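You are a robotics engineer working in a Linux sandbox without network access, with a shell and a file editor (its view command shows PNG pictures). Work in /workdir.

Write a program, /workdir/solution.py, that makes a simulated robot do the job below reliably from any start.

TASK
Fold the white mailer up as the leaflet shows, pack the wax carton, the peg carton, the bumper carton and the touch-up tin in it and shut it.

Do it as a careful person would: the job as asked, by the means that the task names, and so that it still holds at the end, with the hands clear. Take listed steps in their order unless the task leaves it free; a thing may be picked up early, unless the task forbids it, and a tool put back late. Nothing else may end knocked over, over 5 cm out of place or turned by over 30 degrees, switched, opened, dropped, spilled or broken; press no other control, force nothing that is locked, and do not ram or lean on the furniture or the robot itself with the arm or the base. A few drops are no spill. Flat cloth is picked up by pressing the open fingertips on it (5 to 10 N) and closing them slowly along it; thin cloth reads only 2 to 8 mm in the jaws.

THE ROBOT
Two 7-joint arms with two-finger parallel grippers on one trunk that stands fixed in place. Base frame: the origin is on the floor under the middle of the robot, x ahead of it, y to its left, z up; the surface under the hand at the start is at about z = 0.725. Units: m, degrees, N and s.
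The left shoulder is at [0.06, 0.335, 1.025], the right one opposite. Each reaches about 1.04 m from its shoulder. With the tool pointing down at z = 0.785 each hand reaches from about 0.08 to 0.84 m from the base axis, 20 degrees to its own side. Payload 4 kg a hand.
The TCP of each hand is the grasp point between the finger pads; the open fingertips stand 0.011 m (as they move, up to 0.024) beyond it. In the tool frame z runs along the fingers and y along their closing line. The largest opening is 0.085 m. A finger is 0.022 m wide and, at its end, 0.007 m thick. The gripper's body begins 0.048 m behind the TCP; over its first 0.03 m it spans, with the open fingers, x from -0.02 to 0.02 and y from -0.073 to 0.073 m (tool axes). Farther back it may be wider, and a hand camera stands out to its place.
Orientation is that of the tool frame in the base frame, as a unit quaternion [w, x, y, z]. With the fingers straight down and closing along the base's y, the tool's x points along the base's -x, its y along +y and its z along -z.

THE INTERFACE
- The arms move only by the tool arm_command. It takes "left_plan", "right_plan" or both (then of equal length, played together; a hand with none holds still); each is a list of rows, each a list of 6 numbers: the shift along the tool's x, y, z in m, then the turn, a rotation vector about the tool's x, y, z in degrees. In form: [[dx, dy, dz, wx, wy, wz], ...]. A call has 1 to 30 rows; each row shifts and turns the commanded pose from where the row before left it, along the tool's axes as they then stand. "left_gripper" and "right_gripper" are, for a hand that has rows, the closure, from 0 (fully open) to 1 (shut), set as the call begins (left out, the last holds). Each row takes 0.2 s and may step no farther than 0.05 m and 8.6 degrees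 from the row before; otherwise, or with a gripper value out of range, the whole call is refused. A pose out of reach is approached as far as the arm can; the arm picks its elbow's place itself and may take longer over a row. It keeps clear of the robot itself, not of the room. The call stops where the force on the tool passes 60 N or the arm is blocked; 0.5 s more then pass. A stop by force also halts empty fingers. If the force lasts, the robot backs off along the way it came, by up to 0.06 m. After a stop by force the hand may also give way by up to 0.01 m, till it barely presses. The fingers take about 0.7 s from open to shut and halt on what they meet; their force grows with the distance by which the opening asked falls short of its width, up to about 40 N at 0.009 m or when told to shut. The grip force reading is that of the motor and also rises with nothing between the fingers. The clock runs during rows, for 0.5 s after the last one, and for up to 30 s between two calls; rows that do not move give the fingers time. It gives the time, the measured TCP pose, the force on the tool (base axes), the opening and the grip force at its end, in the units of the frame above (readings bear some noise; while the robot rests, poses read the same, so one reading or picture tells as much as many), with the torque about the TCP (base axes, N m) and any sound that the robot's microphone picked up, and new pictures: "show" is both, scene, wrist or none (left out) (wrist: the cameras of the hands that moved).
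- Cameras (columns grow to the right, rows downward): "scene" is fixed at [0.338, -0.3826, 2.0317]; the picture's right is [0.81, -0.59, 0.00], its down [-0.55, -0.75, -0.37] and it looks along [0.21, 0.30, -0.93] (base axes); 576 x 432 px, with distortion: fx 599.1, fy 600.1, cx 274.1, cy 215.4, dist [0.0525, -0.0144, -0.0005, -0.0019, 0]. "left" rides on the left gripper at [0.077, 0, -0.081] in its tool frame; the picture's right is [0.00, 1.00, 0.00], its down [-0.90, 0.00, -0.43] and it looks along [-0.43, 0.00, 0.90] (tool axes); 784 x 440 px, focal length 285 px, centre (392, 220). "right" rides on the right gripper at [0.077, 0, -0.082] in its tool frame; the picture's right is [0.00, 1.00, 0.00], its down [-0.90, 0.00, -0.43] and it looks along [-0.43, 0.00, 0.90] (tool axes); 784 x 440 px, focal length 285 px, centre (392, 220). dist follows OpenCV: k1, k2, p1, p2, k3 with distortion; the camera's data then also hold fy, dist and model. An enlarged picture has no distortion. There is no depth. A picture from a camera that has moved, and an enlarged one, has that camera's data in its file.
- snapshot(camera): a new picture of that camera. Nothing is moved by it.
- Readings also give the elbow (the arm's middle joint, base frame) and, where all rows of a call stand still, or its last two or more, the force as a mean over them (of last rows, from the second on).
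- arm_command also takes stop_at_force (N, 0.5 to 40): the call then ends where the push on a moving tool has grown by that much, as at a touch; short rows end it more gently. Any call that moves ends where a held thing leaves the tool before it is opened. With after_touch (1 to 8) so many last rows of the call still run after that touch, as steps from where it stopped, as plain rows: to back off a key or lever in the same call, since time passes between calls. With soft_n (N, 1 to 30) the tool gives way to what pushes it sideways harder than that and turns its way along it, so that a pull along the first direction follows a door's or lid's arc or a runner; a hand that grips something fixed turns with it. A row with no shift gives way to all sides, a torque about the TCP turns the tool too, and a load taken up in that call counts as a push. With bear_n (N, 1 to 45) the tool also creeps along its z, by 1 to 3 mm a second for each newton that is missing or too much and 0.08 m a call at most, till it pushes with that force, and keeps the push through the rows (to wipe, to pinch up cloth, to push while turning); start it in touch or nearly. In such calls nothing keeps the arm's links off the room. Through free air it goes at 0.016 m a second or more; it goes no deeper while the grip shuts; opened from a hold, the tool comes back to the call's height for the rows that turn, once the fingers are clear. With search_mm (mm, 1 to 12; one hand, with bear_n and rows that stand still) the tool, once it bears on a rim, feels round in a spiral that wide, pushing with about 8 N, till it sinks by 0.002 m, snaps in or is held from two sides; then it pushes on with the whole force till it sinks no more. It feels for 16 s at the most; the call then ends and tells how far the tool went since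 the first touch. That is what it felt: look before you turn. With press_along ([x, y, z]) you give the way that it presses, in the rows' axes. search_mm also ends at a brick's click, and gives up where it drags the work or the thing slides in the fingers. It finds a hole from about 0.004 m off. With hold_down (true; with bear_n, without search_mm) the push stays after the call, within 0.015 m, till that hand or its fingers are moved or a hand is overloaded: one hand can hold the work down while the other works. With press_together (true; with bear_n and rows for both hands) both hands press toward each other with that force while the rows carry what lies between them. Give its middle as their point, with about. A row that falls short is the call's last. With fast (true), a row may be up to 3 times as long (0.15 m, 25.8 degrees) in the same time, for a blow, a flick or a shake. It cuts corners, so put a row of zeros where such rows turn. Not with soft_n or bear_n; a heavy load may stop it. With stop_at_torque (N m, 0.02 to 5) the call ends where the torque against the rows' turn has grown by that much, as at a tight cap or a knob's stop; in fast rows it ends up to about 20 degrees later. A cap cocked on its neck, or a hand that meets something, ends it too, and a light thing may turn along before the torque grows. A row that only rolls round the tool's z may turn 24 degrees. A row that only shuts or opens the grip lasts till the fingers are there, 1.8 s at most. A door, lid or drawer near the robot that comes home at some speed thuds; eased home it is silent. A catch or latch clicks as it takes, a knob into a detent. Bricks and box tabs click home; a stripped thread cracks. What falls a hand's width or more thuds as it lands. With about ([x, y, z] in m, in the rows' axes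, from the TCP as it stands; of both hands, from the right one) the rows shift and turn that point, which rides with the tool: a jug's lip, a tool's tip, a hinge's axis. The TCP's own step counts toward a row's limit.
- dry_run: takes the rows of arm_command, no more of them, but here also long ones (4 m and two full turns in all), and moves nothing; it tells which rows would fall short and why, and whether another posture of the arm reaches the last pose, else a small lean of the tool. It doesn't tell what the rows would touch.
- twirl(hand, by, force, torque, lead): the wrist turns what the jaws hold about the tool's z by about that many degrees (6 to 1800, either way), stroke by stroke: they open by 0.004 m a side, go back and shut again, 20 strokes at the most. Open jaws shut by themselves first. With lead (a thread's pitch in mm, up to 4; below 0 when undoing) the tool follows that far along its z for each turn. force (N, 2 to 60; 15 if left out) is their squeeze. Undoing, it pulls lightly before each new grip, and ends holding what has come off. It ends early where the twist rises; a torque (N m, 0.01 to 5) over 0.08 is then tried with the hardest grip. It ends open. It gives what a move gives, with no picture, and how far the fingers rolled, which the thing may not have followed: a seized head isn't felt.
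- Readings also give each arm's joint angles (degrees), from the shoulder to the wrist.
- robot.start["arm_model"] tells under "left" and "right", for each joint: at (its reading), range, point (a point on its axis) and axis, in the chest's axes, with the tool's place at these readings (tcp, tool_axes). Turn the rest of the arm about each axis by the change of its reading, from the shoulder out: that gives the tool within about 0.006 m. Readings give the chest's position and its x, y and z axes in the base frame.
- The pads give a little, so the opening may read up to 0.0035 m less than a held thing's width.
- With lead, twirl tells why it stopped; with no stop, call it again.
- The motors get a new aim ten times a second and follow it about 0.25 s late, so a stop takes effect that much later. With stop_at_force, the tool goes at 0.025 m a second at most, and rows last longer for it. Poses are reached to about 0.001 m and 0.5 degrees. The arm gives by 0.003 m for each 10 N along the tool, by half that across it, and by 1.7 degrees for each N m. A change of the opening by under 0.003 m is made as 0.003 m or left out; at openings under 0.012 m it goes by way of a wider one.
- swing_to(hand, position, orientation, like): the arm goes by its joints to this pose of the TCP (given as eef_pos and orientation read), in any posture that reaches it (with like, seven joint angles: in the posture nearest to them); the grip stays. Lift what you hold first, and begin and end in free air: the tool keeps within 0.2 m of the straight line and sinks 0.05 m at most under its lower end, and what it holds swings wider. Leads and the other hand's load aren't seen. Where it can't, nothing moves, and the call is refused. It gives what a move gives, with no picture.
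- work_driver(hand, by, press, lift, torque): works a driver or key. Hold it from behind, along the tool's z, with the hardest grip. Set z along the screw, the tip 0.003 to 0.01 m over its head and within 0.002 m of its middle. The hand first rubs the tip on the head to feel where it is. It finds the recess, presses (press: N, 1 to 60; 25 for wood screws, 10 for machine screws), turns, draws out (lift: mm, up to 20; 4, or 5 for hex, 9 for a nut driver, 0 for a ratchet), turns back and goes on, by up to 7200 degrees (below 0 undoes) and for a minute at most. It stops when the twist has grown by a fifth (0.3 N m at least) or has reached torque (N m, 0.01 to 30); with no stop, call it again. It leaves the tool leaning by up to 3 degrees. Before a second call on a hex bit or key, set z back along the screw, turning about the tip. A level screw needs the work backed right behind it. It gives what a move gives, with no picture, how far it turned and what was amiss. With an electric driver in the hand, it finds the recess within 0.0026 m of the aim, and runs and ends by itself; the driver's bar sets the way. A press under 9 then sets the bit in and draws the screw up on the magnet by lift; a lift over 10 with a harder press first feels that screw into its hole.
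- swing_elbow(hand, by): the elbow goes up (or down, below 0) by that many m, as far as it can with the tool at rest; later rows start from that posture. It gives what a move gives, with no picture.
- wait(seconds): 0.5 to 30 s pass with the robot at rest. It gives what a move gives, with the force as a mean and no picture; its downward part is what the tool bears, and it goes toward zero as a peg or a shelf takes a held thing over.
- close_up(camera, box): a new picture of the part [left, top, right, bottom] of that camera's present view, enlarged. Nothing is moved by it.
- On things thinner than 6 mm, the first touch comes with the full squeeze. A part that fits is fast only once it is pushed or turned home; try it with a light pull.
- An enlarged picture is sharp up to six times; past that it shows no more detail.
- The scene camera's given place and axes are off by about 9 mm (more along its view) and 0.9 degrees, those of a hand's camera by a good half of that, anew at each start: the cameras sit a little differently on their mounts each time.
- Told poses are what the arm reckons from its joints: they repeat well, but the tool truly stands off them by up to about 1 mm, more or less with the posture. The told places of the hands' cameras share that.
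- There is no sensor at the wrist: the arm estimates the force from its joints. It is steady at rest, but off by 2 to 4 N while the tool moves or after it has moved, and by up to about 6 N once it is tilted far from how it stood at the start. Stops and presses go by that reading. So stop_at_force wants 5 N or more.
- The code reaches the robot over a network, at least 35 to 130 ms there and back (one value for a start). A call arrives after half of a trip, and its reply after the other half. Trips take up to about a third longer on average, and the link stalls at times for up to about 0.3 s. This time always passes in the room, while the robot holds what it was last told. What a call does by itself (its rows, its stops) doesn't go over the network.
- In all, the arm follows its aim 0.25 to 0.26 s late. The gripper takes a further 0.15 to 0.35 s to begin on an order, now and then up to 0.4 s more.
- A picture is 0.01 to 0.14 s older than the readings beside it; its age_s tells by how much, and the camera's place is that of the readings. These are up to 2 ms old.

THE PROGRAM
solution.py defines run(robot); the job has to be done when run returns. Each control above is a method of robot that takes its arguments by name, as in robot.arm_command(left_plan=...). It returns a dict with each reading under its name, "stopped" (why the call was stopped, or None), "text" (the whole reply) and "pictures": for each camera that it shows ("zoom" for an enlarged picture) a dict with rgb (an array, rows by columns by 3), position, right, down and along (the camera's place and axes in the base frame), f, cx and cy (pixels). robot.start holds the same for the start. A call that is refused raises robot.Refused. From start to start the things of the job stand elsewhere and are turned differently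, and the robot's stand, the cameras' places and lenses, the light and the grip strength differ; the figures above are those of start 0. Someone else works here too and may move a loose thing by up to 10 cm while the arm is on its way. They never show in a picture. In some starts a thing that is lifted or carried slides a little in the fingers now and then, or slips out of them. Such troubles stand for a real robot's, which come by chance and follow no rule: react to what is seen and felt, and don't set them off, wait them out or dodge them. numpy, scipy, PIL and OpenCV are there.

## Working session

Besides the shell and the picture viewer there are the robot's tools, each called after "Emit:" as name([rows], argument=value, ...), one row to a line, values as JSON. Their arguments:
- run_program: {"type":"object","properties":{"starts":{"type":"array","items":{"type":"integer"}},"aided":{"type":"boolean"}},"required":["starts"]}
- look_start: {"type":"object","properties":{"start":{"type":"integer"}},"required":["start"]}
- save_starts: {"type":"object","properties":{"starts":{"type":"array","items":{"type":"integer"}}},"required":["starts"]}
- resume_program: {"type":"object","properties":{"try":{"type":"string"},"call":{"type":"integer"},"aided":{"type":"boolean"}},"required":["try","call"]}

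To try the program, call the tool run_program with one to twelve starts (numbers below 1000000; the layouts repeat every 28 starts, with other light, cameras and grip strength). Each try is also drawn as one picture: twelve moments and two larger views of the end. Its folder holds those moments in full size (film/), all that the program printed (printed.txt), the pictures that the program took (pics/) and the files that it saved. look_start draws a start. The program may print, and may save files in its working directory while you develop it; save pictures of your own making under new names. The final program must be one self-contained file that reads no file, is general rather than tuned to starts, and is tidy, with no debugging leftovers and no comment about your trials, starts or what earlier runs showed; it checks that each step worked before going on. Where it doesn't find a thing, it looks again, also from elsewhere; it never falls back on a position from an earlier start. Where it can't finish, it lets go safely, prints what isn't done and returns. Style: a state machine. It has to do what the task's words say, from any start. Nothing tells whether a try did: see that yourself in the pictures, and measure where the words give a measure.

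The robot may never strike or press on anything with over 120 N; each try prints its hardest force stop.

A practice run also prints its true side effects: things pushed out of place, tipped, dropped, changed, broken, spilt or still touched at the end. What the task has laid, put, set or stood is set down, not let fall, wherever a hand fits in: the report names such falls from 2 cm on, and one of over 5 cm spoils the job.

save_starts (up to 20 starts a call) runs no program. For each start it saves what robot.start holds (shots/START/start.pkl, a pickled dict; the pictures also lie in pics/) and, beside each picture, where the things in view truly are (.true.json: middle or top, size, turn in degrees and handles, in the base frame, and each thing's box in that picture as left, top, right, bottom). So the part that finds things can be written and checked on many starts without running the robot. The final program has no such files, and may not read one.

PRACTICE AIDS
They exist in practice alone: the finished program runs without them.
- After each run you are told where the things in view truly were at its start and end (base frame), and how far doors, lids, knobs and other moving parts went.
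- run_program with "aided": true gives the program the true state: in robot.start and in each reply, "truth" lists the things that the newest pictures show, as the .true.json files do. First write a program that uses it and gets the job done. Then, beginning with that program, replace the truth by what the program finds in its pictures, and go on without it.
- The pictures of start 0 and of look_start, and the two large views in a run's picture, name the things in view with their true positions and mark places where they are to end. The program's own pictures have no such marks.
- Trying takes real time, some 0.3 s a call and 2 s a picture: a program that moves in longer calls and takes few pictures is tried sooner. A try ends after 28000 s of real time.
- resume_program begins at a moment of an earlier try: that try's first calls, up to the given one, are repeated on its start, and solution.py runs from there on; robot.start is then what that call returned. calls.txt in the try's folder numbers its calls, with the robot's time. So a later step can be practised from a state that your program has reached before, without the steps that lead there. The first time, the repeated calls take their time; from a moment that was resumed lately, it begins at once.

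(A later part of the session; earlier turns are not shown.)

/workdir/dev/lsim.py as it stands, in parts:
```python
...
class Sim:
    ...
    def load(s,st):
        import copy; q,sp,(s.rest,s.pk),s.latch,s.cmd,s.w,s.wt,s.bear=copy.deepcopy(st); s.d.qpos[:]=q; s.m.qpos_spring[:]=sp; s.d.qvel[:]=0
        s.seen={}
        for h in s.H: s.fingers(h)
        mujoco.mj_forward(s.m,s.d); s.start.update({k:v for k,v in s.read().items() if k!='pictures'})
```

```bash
    width, _, pitch, roll = choose_grip(item)
    return (width, pitch, roll) == (item.size[1], 8, 0)


def in_the_way(point, radius, M):
    """Whether a thing at `point` is where the blank will slide or the hands will work."""
    def near(F, boxes, margin):
        x, y, _ = apply(np.linalg.inv(F), point)
        return any(math.hypot(max(abs(x) - half, 0), max(low - y, y - high, 0)) < radius + margin for half, low, high in boxes)
    return (near(WORK, ((305, -150, 160), (235, 0, 330)), 0)
            or any(near(F, ((254, -69, 69), (169, -135, 260), (94, 0, 327)), 8) for F in blank_way(M)[0]))


def parking_place(item, items, M):
    """The nearest free spot beside the work place."""
    spots = [np.array([x, -item.side * y, TABLE]) for x in range(510, 761, 15) for y in range(290, 451, 10)]
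    free = [spot for spot in spots if not in_the_way(spot, item.radius + 8, M)
            and all(np.linalg.norm(spot - other.frame[:3, 3]) > item.radius + other.radius + 28 for other in items if other is not item)]
    if not free:
        raise Trouble(f'there is no room for the {item.name}')
    return min(free, key=lambda spot: np.linalg.norm(spot - item.frame[:3, 3]))


def set_down(arms, hand, T, width):
    arms.move(hand, raised(T, 10), step=20)
    arms.move(hand, T, step=4, rest=1); rep('down')
    arms.move(hand, T, width=width + 8, rest=3)
    arms.move(hand, raised(T, 35), step=15)


def slide_aside(arms, hand, M, item):
    """Push an item that lies in the box toward a side wall, where the open hand has no room."""
    way = np.sign(item.slide)
    start = item.place[0] - way * (item.size[1] / 2 + 11)
    at = lambda x, z: M @ tip_at(leaning(0, 0, -90), (start + x, item.place[1], z))
    arms.move(hand, at(-way * 12, 45), width=0, rest=3)
    arms.move(hand, at(-way * 12, 8), at(item.slide, 8), at(item.slide - way * 6, 8), step=10); rep('slid')
E
cat > job.py <<'E'


# ---------------------------------------------------------------- the job

class Job:
    """A state machine: each state looks, does one step if it is still needed, and names the state that follows."""

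    def __init__(self, robot):
        self.arms = Arms(robot)
        self.eyes = Eyes(self.arms)
        self.items = the_items()
        self.packed = []
        self.tries = collections.Counter()

    @property
    def M(self):
        return self.eyes.frame

    def attempt(self, what, most=3):
        self.tries[what] += 1; log('==', what, self.tries[what])
        if self.tries[what] > most:
            raise GiveUp(what)

    def run(self):
        state = self.survey
        while state:
            try:
                state = state()
            except Trouble as trouble:
                log('!! TROUBLE', trouble)
                self.attempt('trouble', 4)
                self.withdraw()
                self.eyes.look()

    def withdraw(self):
        arms = self.arms
        now = {hand: arms.pose(hand) for hand in HANDS}
        arms.follow({hand: [T] for hand, T in now.items()}, step=8)
        arms.follow({hand: [T] for hand, T in now.items()}, widths={hand: max(42, arms.width(hand) + 8) for hand in HANDS}, rest=3)
        arms.follow({hand: [backed(T, 60), raised(backed(T, 60), max(0, 900 - T[2, 3]))] for hand, T in now.items()}, step=20)

    def survey(self):
        self.attempt('survey')
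        self.eyes.survey(self.items)
        return self.clear_way

    def take(self, item, height):
        """Look at an item from close by, grip it and lift it; gives the hand and its grip."""
        arms = self.arms
        for _ in range(4):
            hand, grip, seen = HAND_OF[item.side], choose_grip(item), item.frame
            arms.travel({hand: raised(seen @ item_grip(*grip), 80)}, widths={hand: min(grip[0] + 28, 84)})
            self.eyes.find(item, hand)
            if max(offset(seen, item.frame)) < 8:
                break
        else:
            raise Trouble(f'the {item.name} does not keep its place')
        T = item.frame @ item_grip(*grip)
        arms.move(hand, raised(T, 30), T, step=20, rest=1)
        arms.move(hand, T, width=grip[0] - 5, rest=4); rep(f'grip {grip}')
        arms.move(hand, raised(T, 10), raised(T, height), step=15); rep('up')
        self.check_held(item, hand, grip)
        return hand, grip

    def check_held(self, item, hand, grip):
        if self.arms.width(hand) < grip[0] - 4.5:
            raise Trouble(f'the {item.name} is not in the fingers')

    def park(self, item):
        self.attempt('park ' + item.name, 4)
        hand, grip = self.take(item, 45)
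        held = item_grip(*grip)
        place = pose(parking_place(item, self.items, self.M))
        place = min((place @ pose(R=spin((0, 0, turn))) for turn in range(0, 360, 90) if reaches(hand, raised(place @ pose(R=spin((0, 0, turn))) @ held, 45))),
                    key=lambda F: abs(F[1, 0]) * 1000 * (not item.round) + abs(Arms.tilt_and_yaw(hand, F @ held)[3]))
        self.arms.travel({hand: raised(place @ held, 45)})
        self.check_held(item, hand, grip)
        set_down(self.arms, hand, place @ held, grip[0])
        self.arms.move(hand, raised(place @ held, 110))
        item.frame = place

    def clear_way(self):
        for item in sorted(self.items, key=lambda item: -abs(item.frame[1, 3])):
            if in_the_way(item.frame[:3, 3], item.radius, self.M) or not easy(item):
                self.park(item)
                return self.clear_way
        self.eyes.look()
        return self.square_up

    def square_up(self):
        distance, angle = offset(self.M, WORK)
        if distance < 12 and angle < 3:
            return self.back_wall
        self.attempt('slide the blank', 4)
        slide_blank(self.arms, self.M)
        self.eyes.look()
        return self.square_up

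    def back_wall(self):
        folds = self.eyes.folds
        if folds['back wall'] > 65:
            return self.front_wall
        if folds['right lid wing'] < 25:
            self.attempt('lift wing')
            lift_wing(self.arms, self.M)
        else:
            self.attempt('raise the back wall', 1)
            raise_back(self.arms, self.M, folds['right lid wing'])
        self.eyes.look()
        return self.back_wall

    def front_wall(self):
        if self.eyes.folds['front wall'] > 65:
            return self.ears
        self.attempt('raise the front wall')
        raise_front(self.arms, self.M)
        self.eyes.look()
        return self.front_wall

    def ears(self):
        for side in (1, -1):
            ends = [end for end, name in ((1, 'back'), (-1, 'front')) if self.eyes.folds[f'{HAND_OF[side]} {name} ear'] < 65]
            if ends:
                self.attempt(f'fold the {HAND_OF[side]} ears', 2)
                fold_ears(self.arms, self.M, side, ends)
                self.eyes.look()
                return self.ears
        return self.lift_sides

    def lift_sides(self):
        for side in (1, -1):
            if self.eyes.folds[HAND_OF[side] + ' outer wall'] < 25:
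                self.attempt(f'lift the {HAND_OF[side]} side')
                lift_side(self.arms, self.M, side)
                self.eyes.look()
                return self.lift_sides
        draw_upright(self.arms, self.M, -1, 90 - self.eyes.folds['front wall'])
        leave_wall(self.arms, 'right')
        self.eyes.look()
        return self.roll_sides

    def roll_sides(self):
        folds = self.eyes.folds
        for side in (-1, 1):
            if folds[HAND_OF[side] + ' wall top'] + folds[HAND_OF[side] + ' inner wall'] < 170:
                self.attempt(f'roll the {HAND_OF[side]} side in', 1)
                if side < 0:
                    roll_left(self.arms, self.M, 90 - folds['back wall'])
                else:
                    roll_right(self.arms, self.M)
                self.eyes.look()
                return self.roll_sides
        return self.pack

    def pack(self):
        item = next((item for item in self.items if not self.eyes.inside(item)), None)
        if item is None:
            return self.wings
        self.attempt('pack the ' + item.name, 4)
        arms, M = self.arms, self.M
        gate = lambda R: pose(apply(M, (item.side * 300, -30, 125)), R)
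        arms.travel({HAND_OF[item.side]: gate((item.frame @ item_grip(*choose_grip(item)))[:3, :3])})
        hand, grip = self.take(item, 45)
        P = M @ pose((*item.place, 3), spin((0, 0, -90))) @ item_grip(grip[0], 0, grip[2], 0)
        arms.travel({hand: raised(gate(P[:3, :3]), -55)})
        arms.move(hand, gate(P[:3, :3]), raised(P, 95))
        self.check_held(item, hand, grip)
        set_down(arms, hand, P, grip[0])
        if item.slide:
            slide_aside(arms, hand, M, item)
        arms.move(hand, shifted(arms.aim[hand], M[:3, :3] @ (0, -10, 110)), step=25)
        self.eyes.look()
        return self.pack

    def wings(self):
        folds = self.eyes.folds
        for side in (-1, 1):
            if folds[HAND_OF[side] + ' lid wing'] < 88:
                self.attempt(f'fold the {HAND_OF[side]} wing', 2)
                fold_wing(self.arms, self.M, side, folds['lid'], 182)
                self.eyes.look()
                return self.wings
        return self.tuck

    def tuck(self):
        if self.eyes.folds['tuck flap'] > 40:
            return self.lid
        self.attempt('fold the tuck flap', 2)
        bend_tuck(self.arms, self.M, self.eyes.folds['lid'])
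        self.eyes.look()
        return self.tuck

    def lid(self):
        if self.eyes.folds['lid'] > 86:
            return None
        self.attempt('shut the lid', 1)
        shut_lid(self.arms, self.M, self.eyes.folds['lid'])
        self.eyes.look()
        return self.lid


def run(robot):
    try:
        Job(robot).run()
    except GiveUp as what:
        print('not done:', what)
E
cat > aided.py <<'E'


def viewpoint(camera, target, azimuth):
    """Tool pose whose camera stands at `camera`, on the side `azimuth` of the hand, and sees `target` clear of the fingers."""
    return placed(axes(np.subtract(target, camera), heading(azimuth)) @ spin((0, 11, 0)), camera, (77, 0, -81))


class Eyes:
    def __init__(self, arms):
        self.arms, self.folds, self.things = arms, collections.defaultdict(float), {}

    def shoot(self, goals, tag):
        self.arms.travel(goals, rest=1)
        for hand in goals: self.note(self.arms.robot.snapshot(camera=hand), tag)

    def note(self, r, tag):
        for t in r['truth']:
            self.things[t['name']] = t
            if 'now' in t: self.folds[t['name'][13:]] = t['now']
        if thing(r, 'white mailer'): self.frame = true_frame(r)
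        record(tag, r)

    def place(self, item):
        k = self.things[item.name]; F = pose((k['centre'][0] * 1000, k['centre'][1] * 1000, TABLE), spin((0, 0, k['yaw'])))
        item.frame = F if item.frame is None else pose(F[:3, 3], item.frame[:3, :3]) if item.round else min((F, F @ pose(R=spin((0, 0, 180)))), key=lambda G: offset(G, item.frame)[1])

    def survey(self, items):
        arms = self.arms; self.items = items
        arms.follow({hand: [raised(arms.aim[hand], 30)] for hand in HANDS}, widths={hand: OPEN for hand in HANDS})
        for camera, target, azimuth in (((380, 200, 1250), (620, 100, 725), 180), ((600, 130, 1150), (600, 30, 725), -90), ((700, 170, 1130), (600, 30, 725), 0)):
            self.shoot({hand: viewpoint(np.multiply(camera, (1, g, 1)), np.multiply(target, (1, g, 1)), azimuth * g) for hand, g in (('left', 1), ('right', -1))}, 'survey')
        self.look()
        for item in items: self.place(item)

    def look(self):
        self.shoot({HAND_OF[side]: WORK @ viewpoint((side * 135, -150, 400), (0, 20, 40), -90) for side in (-1, 1)}, 'look')
        report(self)
        for item in self.items:
            if item.name in self.things: self.place(item)

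    def find(self, item, hand):
        self.note(self.arms.robot.snapshot(camera=hand), 'find ' + item.name); self.place(item)

    def inside(self, item):
        x, y, _ = apply(np.linalg.inv(self.frame), item.frame[:3, 3])
        return abs(x) < 100 and abs(y) < 65
E
cat > dbg.py <<'E'

LOG=open('log.txt','w'); DATA=open('data.pk','wb'); OPT={}; WAS={}; STATE={}
import pickle, json
np.set_printoptions(precision=1, suppress=True, linewidth=160)
def log(*a): print(*a,file=LOG,flush=True)
def short(n): return ''.join(w[0] for w in n.replace('white mailer ','').split()).upper()
def thing(r,n): return next((t for t in r.get('truth',[]) if t['name']==n),None)
def true_frame(r):
    m=thing(r,'white mailer'); return pose((m['centre'][0]*1000,m['centre'][1]*1000,TABLE),spin((0,0,m['yaw'])))
def record(tag,r):
    a=STATE['arms']
    for k,p in r['pictures'].items(): pickle.dump(dict(tag=tag,camera=k,t=r.get('t',a.reading['t']),truth=r.get('truth'),pic={x:v for x,v in p.items() if x!='rgb'},sum=int(p['rgb'].astype(int).sum()),tool={h:a.pose(h) for h in HANDS},width={h:a.width(h) for h in HANDS}),DATA); DATA.flush()
def report(eyes):
    M=eyes.frame; WAS.update(ch:={k:v for k,v in eyes.folds.items() if abs(v-WAS.get(k,0))>.9})
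    log('%.0f'%STATE['arms'].reading['t'],'LOOK %.1f %.1f %.1f'%(*M[:2,3],math.degrees(math.atan2(M[1,0],M[0,0]))),' '.join(f"{short(k)}={v:.0f}" for k,v in ch.items()))
def rep(tag):
    a=STATE['arms']; R=spin((0,0,90)); o=[]
    for h in HANDS:
        lag=(R@(a.aim[h]-a.pose(h))[:3,3]).round().astype(int).tolist(); F=R@a.force(h)
        if a.pose(h)[2,3]<1000: o.append(f"{h[0]}:w{a.width(h):.1f}"+(f"/{a.reading[h+'_finger_force']:.0f}" if a.reading[h+'_finger_force']>3 else '')+(f" d{lag}" if max(map(abs,lag))>2 else '')+(f" F{F.round().astype(int).tolist()}" if np.linalg.norm(F)>6 else ''))
    log('  %.0f'%a.reading['t'],tag,'|',*[x.replace(', ',',') for x in o],a.heard); a.heard=''
AIMS=open('aims.txt','w'); RESUME={}
_follow,_init=Arms.follow,Arms.__init__
def _f(self,*a,**k):
    _follow(self,*a,**k); print(json.dumps([self.reading['t'],{h:T.round(6).tolist() for h,T in self.aim.items()}]),file=AIMS,flush=True)
def _i(self,robot):
    _init(self,robot); self.aim.update({h:np.array(T) for h,T in RESUME.items()}); STATE['arms']=self
Arms.follow,Arms.__init__=_f,_i
E
python3 - <<'E'
s=open('/workdir/dev/core.py').read()
s=s.replace("import math\n","import collections\nimport math\n").replace('''class Arms:''','''class GiveUp(Exception):
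    """A step has been tried too often."""


class Arms:''')
open('/workdir/dev/core.py','w').write(s)
E
./mk.sh core.py dbg.py f1.py f2.py p1.py aided.py job.py
cat > /tmp/plan.py <<'E'
import json,glob,os
os.chdir('/tmp'); exec(open('/workdir/solution.py').read())
for s in range(28):
    T={}
    for f in glob.glob(f'/workdir/shots/{s}/pics/*.true.json'):
        d=json.load(open(f)); d=d if isinstance(d,list) else d.get('things',[])
        for t in d: T[t['name']]=t
    M=true_frame({'truth':list(T.values())}); items=the_items(); o=f'{s}: '
    for it in items: k=T[it.name]; it.frame=pose((k['centre'][0]*1000,k['centre'][1]*1000,TABLE),spin((0,0,k['yaw'])))
    for it in sorted(items,key=lambda item: -abs(item.frame[1, 3])):
        w,e=in_the_way(it.frame[:3,3],it.radius,M),easy(it)
        if w or not e:
            g=choose_grip(it); ok=reaches(HAND_OF[it.side],raised(it.frame@item_grip(*g),80))
            try: p=parking_place(it,items,M)
            except Trouble: o+=' NOROOM'; continue
            o+=f" {it.name[:3]}{'W' if w else ''}{g[2:] if not e else ''}{'' if ok else 'FAR'}{p[:2].astype(int).tolist()}"; it.frame=pose(p)
            if not easy(it): o+='HARD'
    print(o)
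E
python3 /tmp/plan.py
```

```text
built
0:  pegW[585, 360] waxW[750, 300] bum(8, 0)[750, -290]
1:  wax(28, 0)[750, 300] bumW[750, -370]
2:  pegW[510, 360] waxW(-18, 0)[750, 300]
3:  waxW[600, 370] pegW[750, 290]
4:  bumW[630, -360] waxW[750, 300] pegW(18, 0)[750, 420]
5:  bumW[735, -290]
6:  waxW[555, 370] pegW(18, 0)[750, 290]
7:  waxW[720, 360] touW(28, 0)[675, -340]
8:  waxW[525, 370]
9:  waxW[630, 370] touW(18, 0)[750, -290]
10:  touW[555, -340] bumW[735, -290]
11:  bum(18, 0)[750, -290] pegW[735, 300] touW[510, -340]
12:  peg(-38, 0)[750, 290] waxW[660, 370]
13:  tou(18, 0)[750, -400] bumW[510, -380] waxW[600, 370]
14:  pegW[540, 360] waxW[750, 300]
15:  bumW[705, -350] pegW[735, 290] waxW(18, 9)[750, 410]
16:  pegW[615, 360] bum(18, 0)[750, -330] waxW[750, 300]
17:  waxW[735, 330] bumW[645, -360]
18:  pegW[720, 340] touW[645, -340] waxW[555, 370]
19:  touW[615, -340]
20:  waxW[510, 370] pegW[735, 290]
21:  waxW[585, 370] bumW[510, -360] touW[750, -290]
22:  bumW[660, -360] touW[735, -290]
23:  bumW[720, -330] tou(18, 0)[750, -420] pegW[645, 360]
24:  pegW[525, 360] touW[735, -290]
25:  pegW[645, 360] touW[600, -340] bumW[735, -290]
26:  waxW[750, 320] bumW[615, -360]
27:  touW[720, -290] bum(28, 0)[750, -380]
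```

Emit:
run_program(starts=[3,8,12,22], aided=true)

```text
start 3: the program crashed; ended at 176 s after 101 calls; force stops 0; side effects: none; picture: runs/039_start3/film.png
truly, at the start (base frame, m): white mailer middle [0.614, -0.044, 0.726], turned -81.0 degrees; wax carton middle [0.604, 0.351, 0.733], turned -59.0 degrees; white mailer inside top [0.617, -0.044, 0.728], turned -81.0 degrees; peg carton middle [0.747, 0.235, 0.735], turned 112.0 degrees; bumper carton middle [0.722, -0.409, 0.734], turned -55.0 degrees; touch-up tin middle [0.545, -0.345, 0.737], turned -153.0 degrees; white mailer left inner wall middle [0.579, 0.17, 0.726], turned to 0.0 degrees (shut 90.0, open 0.0); white mailer left wall top middle [0.585, 0.133, 0.726], turned to 0.0 degrees (shut 90.0, open 0.0); white mailer left front ear middle [0.494, 0.073, 0.726], turned to -0.0 degrees (shut 90.0, open 0.0); white mailer left outer wall middle [0.591, 0.096, 0.726], turned to 0.0 degrees (shut 90.0, open 0.0); white mailer right inner wall middle [0.648, -0.258, 0.726], turned to 0.0 degrees (shut 90.0, open 0.0); white mailer right front ear middle [0.537, -0.193, 0.726], turned to -0.0 degrees (shut 90.0, open 0.0); white mailer right wall top middle [0.643, -0.222, 0.726], turned to 0.0 degrees (shut 90.0, open 0.0); white mailer left back ear middle [0.69, 0.105, 0.726], turned to 0.0 degrees (shut 90.0, open 0.0); white mailer right outer wall middle [0.636, -0.185, 0.726], turned to 0.0 degrees (shut 90.0, open 0.0); white mailer front wall middle [0.515, -0.06, 0.726], turned to 0.0 degrees (shut 90.0, open 0.0)
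truly, at the end (base frame, m): white mailer middle [0.496, 0.044, 0.727], turned -74.0 degrees; wax carton middle [0.599, 0.37, 0.733], turned -180.0 degrees; white mailer inside top [0.5, 0.045, 0.728], turned -74.0 degrees; peg carton middle [0.751, 0.29, 0.735], turned -180.0 degrees; bumper carton middle [0.722, -0.409, 0.734], turned -55.0 degrees; touch-up tin middle [0.545, -0.345, 0.737], turned -153.0 degrees; white mailer right front ear middle [0.438, -0.113, 0.727], turned to 0.1 degrees (shut 90.0, open 0.0); white mailer right outer wall middle [0.535, -0.094, 0.727], turned to -0.0 degrees (shut 90.0, open 0.0); white mailer right wall top middle [0.545, -0.129, 0.727], turned to 0.0 degrees (shut 90.0, open 0.0); white mailer right inner wall middle [0.556, -0.165, 0.727], turned to 0.0 degrees (shut 90.0, open 0.0); white mailer front wall middle [0.4, 0.016, 0.727], turned to 0.1 degrees (shut 90.0, open 0.0); white mailer right back ear middle [0.629, -0.059, 0.727], turned to 0.1 degrees (shut 90.0, open 0.0); white mailer left outer wall middle [0.457, 0.181, 0.727], turned to 0.0 degrees (shut 90.0, open 0.0); white mailer left front ear middle [0.364, 0.146, 0.727], turned to 0.0 degrees (shut 90.0, open 0.0); white mailer left wall top middle [0.447, 0.217, 0.727], turned to 0.0 degrees (shut 90.0, open 0.0); white mailer left back ear middle [0.555, 0.2, 0.727], turned to 0.0 degrees (shut 90.0, open 0.0)
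truly, parts that move: white mailer left inner wall turns from 90 (shut) to 0 (open) degrees: 0 at the start, 0 to 0 on the way, 0 at the end; white mailer left wall top turns from 90 (shut) to 0 (open) degrees: 0 at the start, 0 to 0 on the way, 0 at the end; white mailer left front ear turns from 90 (shut) to 0 (open) degrees: -0 at the start, -0 to -0 on the way, 0 at the end; white mailer left outer wall turns from 90 (shut) to 0 (open) degrees: 0 at the start, 0 to 0 on the way, 0 at the end; white mailer right inner wall turns from 90 (shut) to 0 (open) degrees: 0 at the start, 0 to 0 on the way, 0 at the end; white mailer right front ear turns from 90 (shut) to 0 (open) degrees: -0 at the start, -0 to 0.1 on the way, 0.1 at the end; white mailer right wall top turns from 90 (shut) to 0 (open) degrees: 0 at the start, 0 to 0 on the way, 0 at the end; white mailer left back ear turns from 90 (shut) to 0 (open) degrees: 0 at the start, 0 to 0 on the way, 0 at the end
Traceback (most recent call last):
  File "solution.py", line 817, in run
    state = state()
  File "solution.py", line 894, in back_wall
    lift_wing(self.arms, self.M)
    ~~~~~~~~~^^^^^^^^^^^^^^^^^^^
  File "solution.py", line 338, in lift_wing
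    arms.travel({'left': raised(H, 150), 'right': edge.above()}, widths={'left': 0, 'right': edge.width})
    ~~~~~~~~~~~^^^^^^^^^^^^^^^^^^^^^^^^^^^^^^^^^^^^^^^^^^^^^^^^^^^^^^^^^^^^^^^^^^^^^^^^^^^^^^^^^^^^^^^^^^
  File "solution.py", line 187, in travel
    raise Trouble(f'the {hand} hand did not reach its place')
<run_path>.Trouble: the right hand did not reach its place

During handling of the above exception, another exception occurred:

Traceback (most recent call last):
  File "solution.py", line 993, in run
    Job(robot).run()
    ~~~~~~~~~~~~~~^^
  File "solution.py", line 822, in run
    self.eyes.look()
    ~~~~~~~~~~~~~~^^
  File "solution.py", line 779, in look
    self.shoot({HAND_OF[side]: WORK @ viewpoint((side * 135, -150, 400), (0, 20, 40), -90) for side in (-1, 1)}, 'look')
    ~~~~~~~~~~^^^^^^^^^^^^^^^^^^^^^^^^^^^^^^^^^^^^^^^^^^^^^^^^^^^^^^^^^^^^^^^^^^^^^^^^^^^^^^^^^^^^^^^^^^^^^^^^^^^^^^^^^^
  File "solution.py", line 756, in shoot
    self.arms.travel(goals, rest=1)
    ~~~~~~~~~~~~~~~~^^^^^^^^^^^^^^^
  File "solution.py", line 187, in travel
    raise Trouble(f'the {hand} hand did not reach its place')
<run_path>.Trouble: the left hand did not reach its place

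start 8: the program ran to its end; ended at 133 s after 76 calls; force stops 0; side effects: none; picture: runs/039_start8/film.png
truly, at the start (base frame, m): white mailer middle [0.689, -0.015, 0.726], turned 62.0 degrees; wax carton middle [0.659, 0.276, 0.733], turned -22.0 degrees; white mailer inside top [0.685, -0.013, 0.728], turned 62.0 degrees; peg carton middle [0.65, 0.373, 0.735], turned 176.0 degrees; bumper carton middle [0.72, -0.368, 0.734], turned 156.0 degrees; touch-up tin middle [0.622, -0.356, 0.737], turned -162.0 degrees; white mailer right lid wing middle [0.568, 0.187, 0.726], turned to 0.0 degrees (shut 90.0, open 0.0); white mailer tuck flap middle [0.428, 0.122, 0.726], turned to -0.0 degrees (shut 90.0, open 0.0); white mailer lid middle [0.512, 0.078, 0.726], turned to 0.0 degrees (shut 90.0, open 0.0); white mailer right back ear middle [0.664, 0.151, 0.726], turned to 0.0 degrees (shut 90.0, open 0.0); white mailer left inner wall middle [0.588, -0.207, 0.726], turned to 0.0 degrees (shut 90.0, open 0.0); white mailer left wall top middle [0.605, -0.174, 0.726], turned to 0.0 degrees (shut 90.0, open 0.0); white mailer back wall middle [0.6, 0.032, 0.726], turned to -0.0 degrees (shut 90.0, open 0.0); white mailer left back ear middle [0.538, -0.088, 0.726], turned to 0.0 degrees (shut 90.0, open 0.0); white mailer left outer wall middle [0.622, -0.141, 0.726], turned to 0.0 degrees (shut 90.0, open 0.0); white mailer left lid wing middle [0.454, -0.03, 0.726], turned to 0.0 degrees (shut 90.0, open 0.0)
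truly, at the end (base frame, m): white mailer middle [0.577, -0.039, 0.727], turned 38.0 degrees; wax carton middle [0.525, 0.37, 0.733], turned 0.0 degrees; white mailer inside top [0.574, -0.036, 0.728], turned 38.0 degrees; peg carton middle [0.65, 0.373, 0.735], turned 176.0 degrees; bumper carton middle [0.72, -0.368, 0.734], turned 156.0 degrees; touch-up tin middle [0.622, -0.356, 0.737], turned -162.0 degrees; white mailer left outer wall middle [0.464, -0.127, 0.727], turned to 0.0 degrees (shut 90.0, open 0.0); white mailer lid middle [0.454, 0.118, 0.726], turned to 0.0 degrees (shut 90.0, open 0.0); white mailer left wall top middle [0.435, -0.15, 0.727], turned to -0.0 degrees (shut 90.0, open 0.0); white mailer left inner wall middle [0.406, -0.172, 0.727], turned to -0.0 degrees (shut 90.0, open 0.0); white mailer left back ear middle [0.409, -0.044, 0.727], turned to 0.1 degrees (shut 90.0, open 0.0); white mailer back wall middle [0.515, 0.04, 0.727], turned to -0.0 degrees (shut 90.0, open 0.0); white mailer tuck flap middle [0.395, 0.193, 0.726], turned to -0.0 degrees (shut 90.0, open 0.0); white mailer left front ear middle [0.531, -0.2, 0.727], turned to 0.0 degrees (shut 90.0, open 0.0); white mailer right lid wing middle [0.55, 0.195, 0.727], turned to 0.0 degrees (shut 90.0, open 0.0); white mailer left lid wing middle [0.357, 0.044, 0.727], turned to 0.0 degrees (shut 90.0, open 0.0)
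truly, parts that move: white mailer right lid wing turns from 90 (shut) to 0 (open) degrees: 0 at the start, 0 to 0 on the way, 0 at the end; white mailer tuck flap turns from 90 (shut) to 0 (open) degrees: -0 at the start, -0 to -0 on the way, -0 at the end; white mailer lid turns from 90 (shut) to 0 (open) degrees: 0 at the start, 0 to 0 on the way, 0 at the end; white mailer right back ear turns from 90 (shut) to 0 (open) degrees: 0 at the start, 0 to 0 on the way, 0 at the end; white mailer left inner wall turns from 90 (shut) to 0 (open) degrees: 0 at the start, 0 to 0 on the way, -0 at the end; white mailer left wall top turns from 90 (shut) to 0 (open) degrees: 0 at the start, 0 to 0 on the way, -0 at the end; white mailer back wall turns from 90 (shut) to 0 (open) degrees: -0 at the start, -0 to -0 on the way, -0 at the end; white mailer left back ear turns from 90 (shut) to 0 (open) degrees: 0 at the start, 0 to 0.1 on the way, 0.1 at the end
not done: slide the blank

start 12: the program crashed; ended at 15 s after 9 calls; force stops 0; side effects: none; picture: runs/039_start12/film.png
truly, at the start (base frame, m): white mailer middle [0.548, -0.125, 0.726], turned -88.0 degrees; wax carton middle [0.735, 0.147, 0.733], turned 64.0 degrees; white mailer inside top [0.552, -0.125, 0.728], turned -88.0 degrees; peg carton middle [0.906, 0.203, 0.735], turned -41.0 degrees; bumper carton middle [0.733, -0.375, 0.734], turned -171.0 degrees; touch-up tin middle [0.607, -0.515, 0.737], turned 168.0 degrees; white mailer right front ear middle [0.454, -0.263, 0.726], turned to -0.0 degrees (shut 90.0, open 0.0); white mailer right outer wall middle [0.554, -0.267, 0.726], turned to 0.0 degrees (shut 90.0, open 0.0); white mailer right wall top middle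 [0.555, -0.304, 0.726], turned to 0.0 degrees (shut 90.0, open 0.0); white mailer right inner wall middle [0.556, -0.341, 0.726], turned to 0.0 degrees (shut 90.0, open 0.0); white mailer front wall middle [0.448, -0.129, 0.726], turned to 0.0 degrees (shut 90.0, open 0.0); white mailer right back ear middle [0.652, -0.256, 0.726], turned to 0.0 degrees (shut 90.0, open 0.0); white mailer back wall middle [0.649, -0.121, 0.726], turned to -0.0 degrees (shut 90.0, open 0.0); white mailer left front ear middle [0.443, 0.006, 0.726], turned to -0.0 degrees (shut 90.0, open 0.0); white mailer right lid wing middle [0.753, -0.239, 0.726], turned to 0.0 degrees (shut 90.0, open 0.0); white mailer left outer wall middle [0.542, 0.018, 0.726], turned to 0.0 degrees (shut 90.0, open 0.0)
truly, at the end (base frame, m): white mailer middle [0.548, -0.125, 0.726], turned -88.0 degrees; wax carton middle [0.735, 0.147, 0.733], turned 64.0 degrees; white mailer inside top [0.552, -0.125, 0.728], turned -88.0 degrees; peg carton middle [0.906, 0.203, 0.735], turned -41.0 degrees; bumper carton middle [0.733, -0.375, 0.734], turned -171.0 degrees; touch-up tin middle [0.607, -0.515, 0.737], turned 168.0 degrees; white mailer left inner wall middle [0.539, 0.092, 0.726], turned to 0.0 degrees (shut 90.0, open 0.0); white mailer left wall top middle [0.541, 0.055, 0.726], turned to 0.0 degrees (shut 90.0, open 0.0); white mailer left front ear middle [0.443, 0.006, 0.726], turned to -0.0 degrees (shut 90.0, open 0.0); white mailer left outer wall middle [0.542, 0.018, 0.726], turned to 0.0 degrees (shut 90.0, open 0.0); white mailer right front ear middle [0.454, -0.263, 0.726], turned to -0.0 degrees (shut 90.0, open 0.0); white mailer left back ear middle [0.642, 0.014, 0.726], turned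 to 0.0 degrees (shut 90.0, open 0.0); white mailer front wall middle [0.448, -0.129, 0.726], turned to 0.0 degrees (shut 90.0, open 0.0); white mailer right outer wall middle [0.554, -0.267, 0.726], turned to 0.0 degrees (shut 90.0, open 0.0); white mailer right wall top middle [0.555, -0.304, 0.726], turned to 0.0 degrees (shut 90.0, open 0.0); white mailer right inner wall middle [0.556, -0.341, 0.726], turned to 0.0 degrees (shut 90.0, open 0.0)
truly, parts that move: white mailer right front ear turns from 90 (shut) to 0 (open) degrees: -0 at the start, -0 to -0 on the way, -0 at the end; white mailer right outer wall turns from 90 (shut) to 0 (open) degrees: 0 at the start, 0 to 0 on the way, 0 at the end; white mailer right wall top turns from 90 (shut) to 0 (open) degrees: 0 at the start, 0 to 0 on the way, 0 at the end; white mailer right inner wall turns from 90 (shut) to 0 (open) degrees: 0 at the start, 0 to 0 on the way, 0 at the end; white mailer front wall turns from 90 (shut) to 0 (open) degrees: 0 at the start, 0 to 0 on the way, 0 at the end; white mailer right back ear turns from 90 (shut) to 0 (open) degrees: 0 at the start, 0 to 0 on the way, 0 at the end; white mailer back wall turns from 90 (shut) to 0 (open) degrees: -0 at the start, -0 to -0 on the way, -0 at the end; white mailer left front ear turns from 90 (shut) to 0 (open) degrees: -0 at the start, -0 to -0 on the way, -0 at the end
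Traceback (most recent call last):
  File "solution.py", line 817, in run
    state = state()
  File "solution.py", line 833, in survey
    self.eyes.survey(self.items)
    ~~~~~~~~~~~~~~~~^^^^^^^^^^^^
  File "solution.py", line 774, in survey
    self.shoot({hand: viewpoint(np.multiply(camera, (1, g, 1)), np.multiply(target, (1, g, 1)), azimuth * g) for hand, g in (('left', 1), ('right', -1))}, 'survey')
    ~~~~~~~~~~^^^^^^^^^^^^^^^^^^^^^^^^^^^^^^^^^^^^^^^^^^^^^^^^^^^^^^^^^^^^^^^^^^^^^^^^^^^^^^^^^^^^^^^^^^^^^^^^^^^^^^^^^^^^^^^^^^^^^^^^^^^^^^^^^^^^^^^^^^^^^^^^^^^^^^
  File "solution.py", line 756, in shoot
    self.arms.travel(goals, rest=1)
    ~~~~~~~~~~~~~~~~^^^^^^^^^^^^^^^
  File "solution.py", line 187, in travel
    raise Trouble(f'the {hand} hand did not reach its place')
<run_path>.Trouble: the left hand did not reach its place

During handling of the above exception, another exception occurred:

Traceback (most recent call last):
  File "solution.py", line 993, in run
    Job(robot).run()
    ~~~~~~~~~~~~~~^^
  File "solution.py", line 822, in run
    self.eyes.look()
    ~~~~~~~~~~~~~~^^
  File "solution.py", line 779, in look
    self.shoot({HAND_OF[side]: WORK @ viewpoint((side * 135, -150, 400), (0, 20, 40), -90) for side in (-1, 1)}, 'look')
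    ~~~~~~~~~~^^^^^^^^^^^^^^^^^^^^^^^^^^^^^^^^^^^^^^^^^^^^^^^^^^^^^^^^^^^^^^^^^^^^^^^^^^^^^^^^^^^^^^^^^^^^^^^^^^^^^^^^^^
  File "solution.py", line 756, in shoot
    self.arms.travel(goals, rest=1)
    ~~~~~~~~~~~~~~~~^^^^^^^^^^^^^^^
  File "solution.py", line 187, in travel
    raise Trouble(f'the {hand} hand did not reach its place')
<run_path>.Trouble: the left hand did not reach its place

start 22: the program crashed; ended at 13 s after 9 calls; force stops 0; side effects: none; picture: runs/039_start22/film.png
truly, at the start (base frame, m): white mailer middle [0.552, 0.147, 0.726], turned -103.0 degrees; wax carton middle [0.733, 0.516, 0.733], turned -18.0 degrees; white mailer inside top [0.556, 0.146, 0.728], turned -103.0 degrees; peg carton middle [0.617, 0.525, 0.735], turned 70.0 degrees; bumper carton middle [0.653, -0.32, 0.734], turned -12.0 degrees; touch-up tin middle [0.738, -0.174, 0.737], turned -82.0 degrees; white mailer right inner wall middle [0.505, -0.064, 0.726], turned to 0.0 degrees (shut 90.0, open 0.0); white mailer right wall top middle [0.513, -0.028, 0.726], turned to 0.0 degrees (shut 90.0, open 0.0); white mailer right outer wall middle [0.521, 0.008, 0.726], turned to 0.0 degrees (shut 90.0, open 0.0); white mailer right front ear middle [0.426, 0.037, 0.726], turned to -0.0 degrees (shut 90.0, open 0.0); white mailer left inner wall middle [0.6, 0.359, 0.726], turned to 0.0 degrees (shut 90.0, open 0.0); white mailer right back ear middle [0.62, -0.006, 0.726], turned to 0.0 degrees (shut 90.0, open 0.0); white mailer left wall top middle [0.592, 0.323, 0.726], turned to 0.0 degrees (shut 90.0, open 0.0); white mailer left front ear middle [0.485, 0.301, 0.726], turned to -0.0 degrees (shut 90.0, open 0.0); white mailer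 left outer wall middle [0.584, 0.286, 0.726], turned to 0.0 degrees (shut 90.0, open 0.0); white mailer front wall middle [0.455, 0.169, 0.726], turned to 0.0 degrees (shut 90.0, open 0.0)
truly, at the end (base frame, m): white mailer middle [0.552, 0.147, 0.726], turned -103.0 degrees; wax carton middle [0.733, 0.516, 0.733], turned -18.0 degrees; white mailer inside top [0.556, 0.146, 0.728], turned -103.0 degrees; peg carton middle [0.617, 0.525, 0.735], turned 70.0 degrees; bumper carton middle [0.653, -0.32, 0.734], turned -12.0 degrees; touch-up tin middle [0.738, -0.174, 0.737], turned -82.0 degrees; white mailer front wall middle [0.455, 0.169, 0.726], turned to 0.0 degrees (shut 90.0, open 0.0); white mailer right front ear middle [0.426, 0.037, 0.726], turned to -0.0 degrees (shut 90.0, open 0.0); white mailer right outer wall middle [0.521, 0.008, 0.726], turned to 0.0 degrees (shut 90.0, open 0.0); white mailer right wall top middle [0.513, -0.028, 0.726], turned to 0.0 degrees (shut 90.0, open 0.0); white mailer right inner wall middle [0.505, -0.064, 0.726], turned to 0.0 degrees (shut 90.0, open 0.0); white mailer back wall middle [0.651, 0.125, 0.726], turned to -0.0 degrees (shut 90.0, open 0.0); white mailer right back ear middle [0.62, -0.006, 0.726], turned to 0.0 degrees (shut 90.0, open 0.0); white mailer left front ear middle [0.485, 0.301, 0.726], turned to -0.0 degrees (shut 90.0, open 0.0); white mailer left outer wall middle [0.584, 0.286, 0.726], turned to 0.0 degrees (shut 90.0, open 0.0); white mailer left wall top middle [0.592, 0.323, 0.726], turned to 0.0 degrees (shut 90.0, open 0.0)
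truly, parts that move: white mailer right inner wall turns from 90 (shut) to 0 (open) degrees: 0 at the start, 0 to 0 on the way, 0 at the end; white mailer right wall top turns from 90 (shut) to 0 (open) degrees: 0 at the start, 0 to 0 on the way, 0 at the end; white mailer right outer wall turns from 90 (shut) to 0 (open) degrees: 0 at the start, 0 to 0 on the way, 0 at the end; white mailer right front ear turns from 90 (shut) to 0 (open) degrees: -0 at the start, -0 to -0 on the way, -0 at the end; white mailer left inner wall turns from 90 (shut) to 0 (open) degrees: 0 at the start, 0 to 0 on the way, 0 at the end; white mailer right back ear turns from 90 (shut) to 0 (open) degrees: 0 at the start, 0 to 0 on the way, 0 at the end; white mailer left wall top turns from 90 (shut) to 0 (open) degrees: 0 at the start, 0 to 0 on the way, 0 at the end; white mailer left front ear turns from 90 (shut) to 0 (open) degrees: -0 at the start, -0 to -0 on the way, -0 at the end
Traceback (most recent call last):
  File "solution.py", line 817, in run
    state = state()
  File "solution.py", line 833, in survey
    self.eyes.survey(self.items)
    ~~~~~~~~~~~~~~~~^^^^^^^^^^^^
  File "solution.py", line 774, in survey
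    self.shoot({hand: viewpoint(np.multiply(camera, (1, g, 1)), np.multiply(target, (1, g, 1)), azimuth * g) for hand, g in (('left', 1), ('right', -1))}, 'survey')
    ~~~~~~~~~~^^^^^^^^^^^^^^^^^^^^^^^^^^^^^^^^^^^^^^^^^^^^^^^^^^^^^^^^^^^^^^^^^^^^^^^^^^^^^^^^^^^^^^^^^^^^^^^^^^^^^^^^^^^^^^^^^^^^^^^^^^^^^^^^^^^^^^^^^^^^^^^^^^^^^^
  File "solution.py", line 756, in shoot
    self.arms.travel(goals, rest=1)
    ~~~~~~~~~~~~~~~~^^^^^^^^^^^^^^^
  File "solution.py", line 187, in travel
    raise Trouble(f'the {hand} hand did not reach its place')
<run_path>.Trouble: the left hand did not reach its place

During handling of the above exception, another exception occurred:

Traceback (most recent call last):
  File "solution.py", line 993, in run
    Job(robot).run()
    ~~~~~~~~~~~~~~^^
  File "solution.py", line 822, in run
    self.eyes.look()
    ~~~~~~~~~~~~~~^^
  File "solution.py", line 779, in look
    self.shoot({HAND_OF[side]: WORK @ viewpoint((side * 135, -150, 400), (0, 20, 40), -90) for side in (-1, 1)}, 'look')
    ~~~~~~~~~~^^^^^^^^^^^^^^^^^^^^^^^^^^^^^^^^^^^^^^^^^^^^^^^^^^^^^^^^^^^^^^^^^^^^^^^^^^^^^^^^^^^^^^^^^^^^^^^^^^^^^^^^^^
  File "solution.py", line 756, in shoot
    self.arms.travel(goals, rest=1)
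    ~~~~~~~~~~~~~~~~^^^^^^^^^^^^^^^
  File "solution.py", line 187, in travel
    raise Trouble(f'the {hand} hand did not reach its place')
<run_path>.Trouble: the left hand did not reach its place
```

```bash
cd /workdir/runs; for d in $(ls -d * | sort -V | tail -4); do echo "#### $d"; cat $d/printed.txt | tail -5; grep -E "LOOK|==|!!|STOP" $d/log.txt | cut -c1-170; done
```

```text
#### 039_start3
    self.arms.travel(goals, rest=1)
    ~~~~~~~~~~~~~~~~^^^^^^^^^^^^^^^
  File "solution.py", line 187, in travel
    raise Trouble(f'the {hand} hand did not reach its place')
<run_path>.Trouble: the left hand did not reach its place
== survey 1
16 LOOK 614.0 -44.0 -81.0 
== park wax carton 1
== park peg carton 1
70 LOOK 614.0 -44.0 -81.0 
== slide the blank 1
STOP stopped in row 6 (right hand): the held thing left the tool; the commanded pose 
86 LOOK 532.0 -10.0 -87.0 
== slide the blank 2
98 LOOK 522.0 -4.0 -88.0 
== lift wing 1
!! TROUBLE the right hand did not reach its place
== trouble 1
130 LOOK 509.0 25.0 -81.0 
== lift wing 2
!! TROUBLE the left hand did not reach its place
== trouble 2
163 LOOK 496.0 44.0 -74.0 
== lift wing 3
!! TROUBLE the right hand did not reach its place
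== trouble 3
#### 039_start8
not done: slide the blank
== survey 1
16 LOOK 689.0 -15.0 62.0 
== park wax carton 1
35 LOOK 689.0 -15.0 62.0 
== slide the blank 1
STOP stopped in row 7 (right hand): the held thing left the tool; the commanded pose 
STOP stopped in row 5 (right hand): the held thing left the tool; the commanded pose 
61 LOOK 608.0 -40.0 50.0 
== slide the blank 2
STOP stopped in row 6 (right hand): the held thing left the tool; the commanded pose 
85 LOOK 585.0 -42.0 45.0 
== slide the blank 3
STOP stopped in row 6 (right hand): the held thing left the tool; the commanded pose 
108 LOOK 579.0 -43.0 41.0 
== slide the blank 4
STOP stopped in row 11 (right hand): the held thing left the tool; the commanded pose
STOP stopped in row 6 (right hand): the held thing left the tool; the commanded pose 
133 LOOK 577.0 -39.0 38.0 
== slide the blank 5
#### 039_start12
    self.arms.travel(goals, rest=1)
    ~~~~~~~~~~~~~~~~^^^^^^^^^^^^^^^
  File "solution.py", line 187, in travel
    raise Trouble(f'the {hand} hand did not reach its place')
<run_path>.Trouble: the left hand did not reach its place
== survey 1
!! TROUBLE the left hand did not reach its place
== trouble 1
#### 039_start22
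    self.arms.travel(goals, rest=1)
    ~~~~~~~~~~~~~~~~^^^^^^^^^^^^^^^
  File "solution.py", line 187, in travel
    raise Trouble(f'the {hand} hand did not reach its place')
<run_path>.Trouble: the left hand did not reach its place
== survey 1
!! TROUBLE the left hand did not reach its place
== trouble 1
```

```bash
cd /workdir/runs; cat 039_start3/log.txt | head -40 | cut -c1-150; sed -n 5,12p 039_start8/log.txt; cat 039_start12/calls.txt | head; python3 - <<'E'
import pickle
for s in (3,8,12,22):
    st=pickle.load(open(f'/workdir/shots/{s}/start.pkl','rb')); print(s,st['left_eef_pos'],st['left_orientation'],st['left_joint angles'],st['right_joint angles'])
E
```

```text
== survey 1
16 LOOK 614.0 -44.0 -81.0 
== park wax carton 1
  24 grip (40, 0, 8, 0) | l:w39.3/22 
  26 up | l:w39.3/22 
  32 down | l:w39.3/22 
== park peg carton 1
  50 grip (45, 0, 8, 0) | l:w44.5/22 
  52 up | l:w44.5/22 
  63 down | l:w44.5/23 d[0,0,-5] F[-1,0,6] 
70 LOOK 614.0 -44.0 -81.0 
== slide the blank 1
  76 on | r:w60.0/6 d[1,1,-9] F[3,-6,15] 
STOP stopped in row 6 (right hand): the held thing left the tool; the commanded pose 
  80 there | r:w60.0/3 d[-1,-6,-9] F[4,4,12] 
86 LOOK 532.0 -10.0 -87.0 
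== slide the blank 2
  92 on | r:w59.5/5 d[1,-1,-9] F[4,-6,16] 
  93 there | r:w59.5/4 d[-1,-7,-9] F[5,5,15] 
98 LOOK 522.0 -4.0 -88.0 
== lift wing 1
  106 held | l:w0.0/26 d[-4,-9,-26] F[-4,1,30] r:w26.5 
  108 table | l:w0.0/26 d[-4,-9,-26] F[-4,1,31] r:w26.5 
  110 bite | l:w0.0/26 d[-4,-9,-26] F[-4,1,30] r:w26.5 d[-5,-1,-2] F[8,-2,5] 
  111 edge | l:w0.0/26 d[-4,-9,-26] F[-4,0,31] r:w26.5 
  116 wing | l:w0.0/26 d[4,-9,-26] F[-10,0,31] r:w30.0/13 d[66,2,10] F[16,-16,37] 
!! TROUBLE the right hand did not reach its place
== trouble 1
130 LOOK 509.0 25.0 -81.0 
== lift wing 2
  138 held | l:w0.0/26 d[-3,-9,-26] F[-3,1,33] r:w26.0 
  141 table | l:w0.0/26 d[-3,-9,-26] F[-3,1,33] r:w26.0 
  142 bite | l:w0.0/25 d[-3,-9,-26] F[-3,1,33] r:w26.0 
  144 edge | l:w0.0/26 d[-3,-9,-26] F[-3,0,33] r:w26.0 d[3,2,2] 
  149 wing | l:w0.0/26 d[-3,-9,-26] F[-3,1,33] r:w26.0 d[71,7,38] 
!! TROUBLE the left hand did not reach its place
== trouble 2
163 LOOK 496.0 44.0 -74.0 
== lift wing 3
!! TROUBLE the right hand did not reach its place
  24 up | l:w39.2/12 
  28 down | l:w39.2/12 
35 LOOK 689.0 -15.0 62.0 
== slide the blank 1
  42 on | r:w61.9 d[1,-1,-8] F[0,-1,11] 
STOP stopped in row 7 (right hand): the held thing left the tool; the commanded pose 
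  51 there | r:w61.9/7 d[-5,-4,-8] F[10,-1,17] 
STOP stopped in row 5 (right hand): the held thing left the tool; the commanded pose 
1 1.3 s arm_command
2 5.0 s arm_command
3 5.2 s snapshot
4 5.3 s snapshot
5 6.9 s arm_command
6 10.5 s arm_command
7 11.9 s arm_command
8 12.7 s arm_command
9 14.5 s arm_command
3 [0.5211, 0.1552, 0.965] [0.001, 0.0, 1.0, 0.0] [-3.8, 34.9, -41.6, 82.6, 23.7, 71.3, 139.7] [-29.7, 39.6, -60.5, 80.3, 34.3, 79.7, 149.1]
8 [0.4952, 0.2241, 0.9861] [0.0, 0.0, 1.0, 0.0] [-9.9, 26.0, -35.1, 89.5, 15.6, 69.4, 152.1] [-37.3, 38.6, -80.8, 90.2, 38.3, 84.1, 134.3]
12 [0.4595, 0.5827, 1.0402] [0.0, 0.0, 1.0, 0.0] [-15.2, 23.9, 26.8, 79.1, -10.7, 79.5, -138.0] [-35.6, 35.1, -77.9, 85.8, 34.4, 86.6, 137.9]
22 [0.5259, 0.4265, 1.0061] [0.0, 0.0, 1.0, 0.0] [24.8, 33.8, 62.5, 83.9, -30.1, 80.4, -141.4] [19.5, 28.3, -22.0, 86.2, 11.0, 67.6, 136.7]
```

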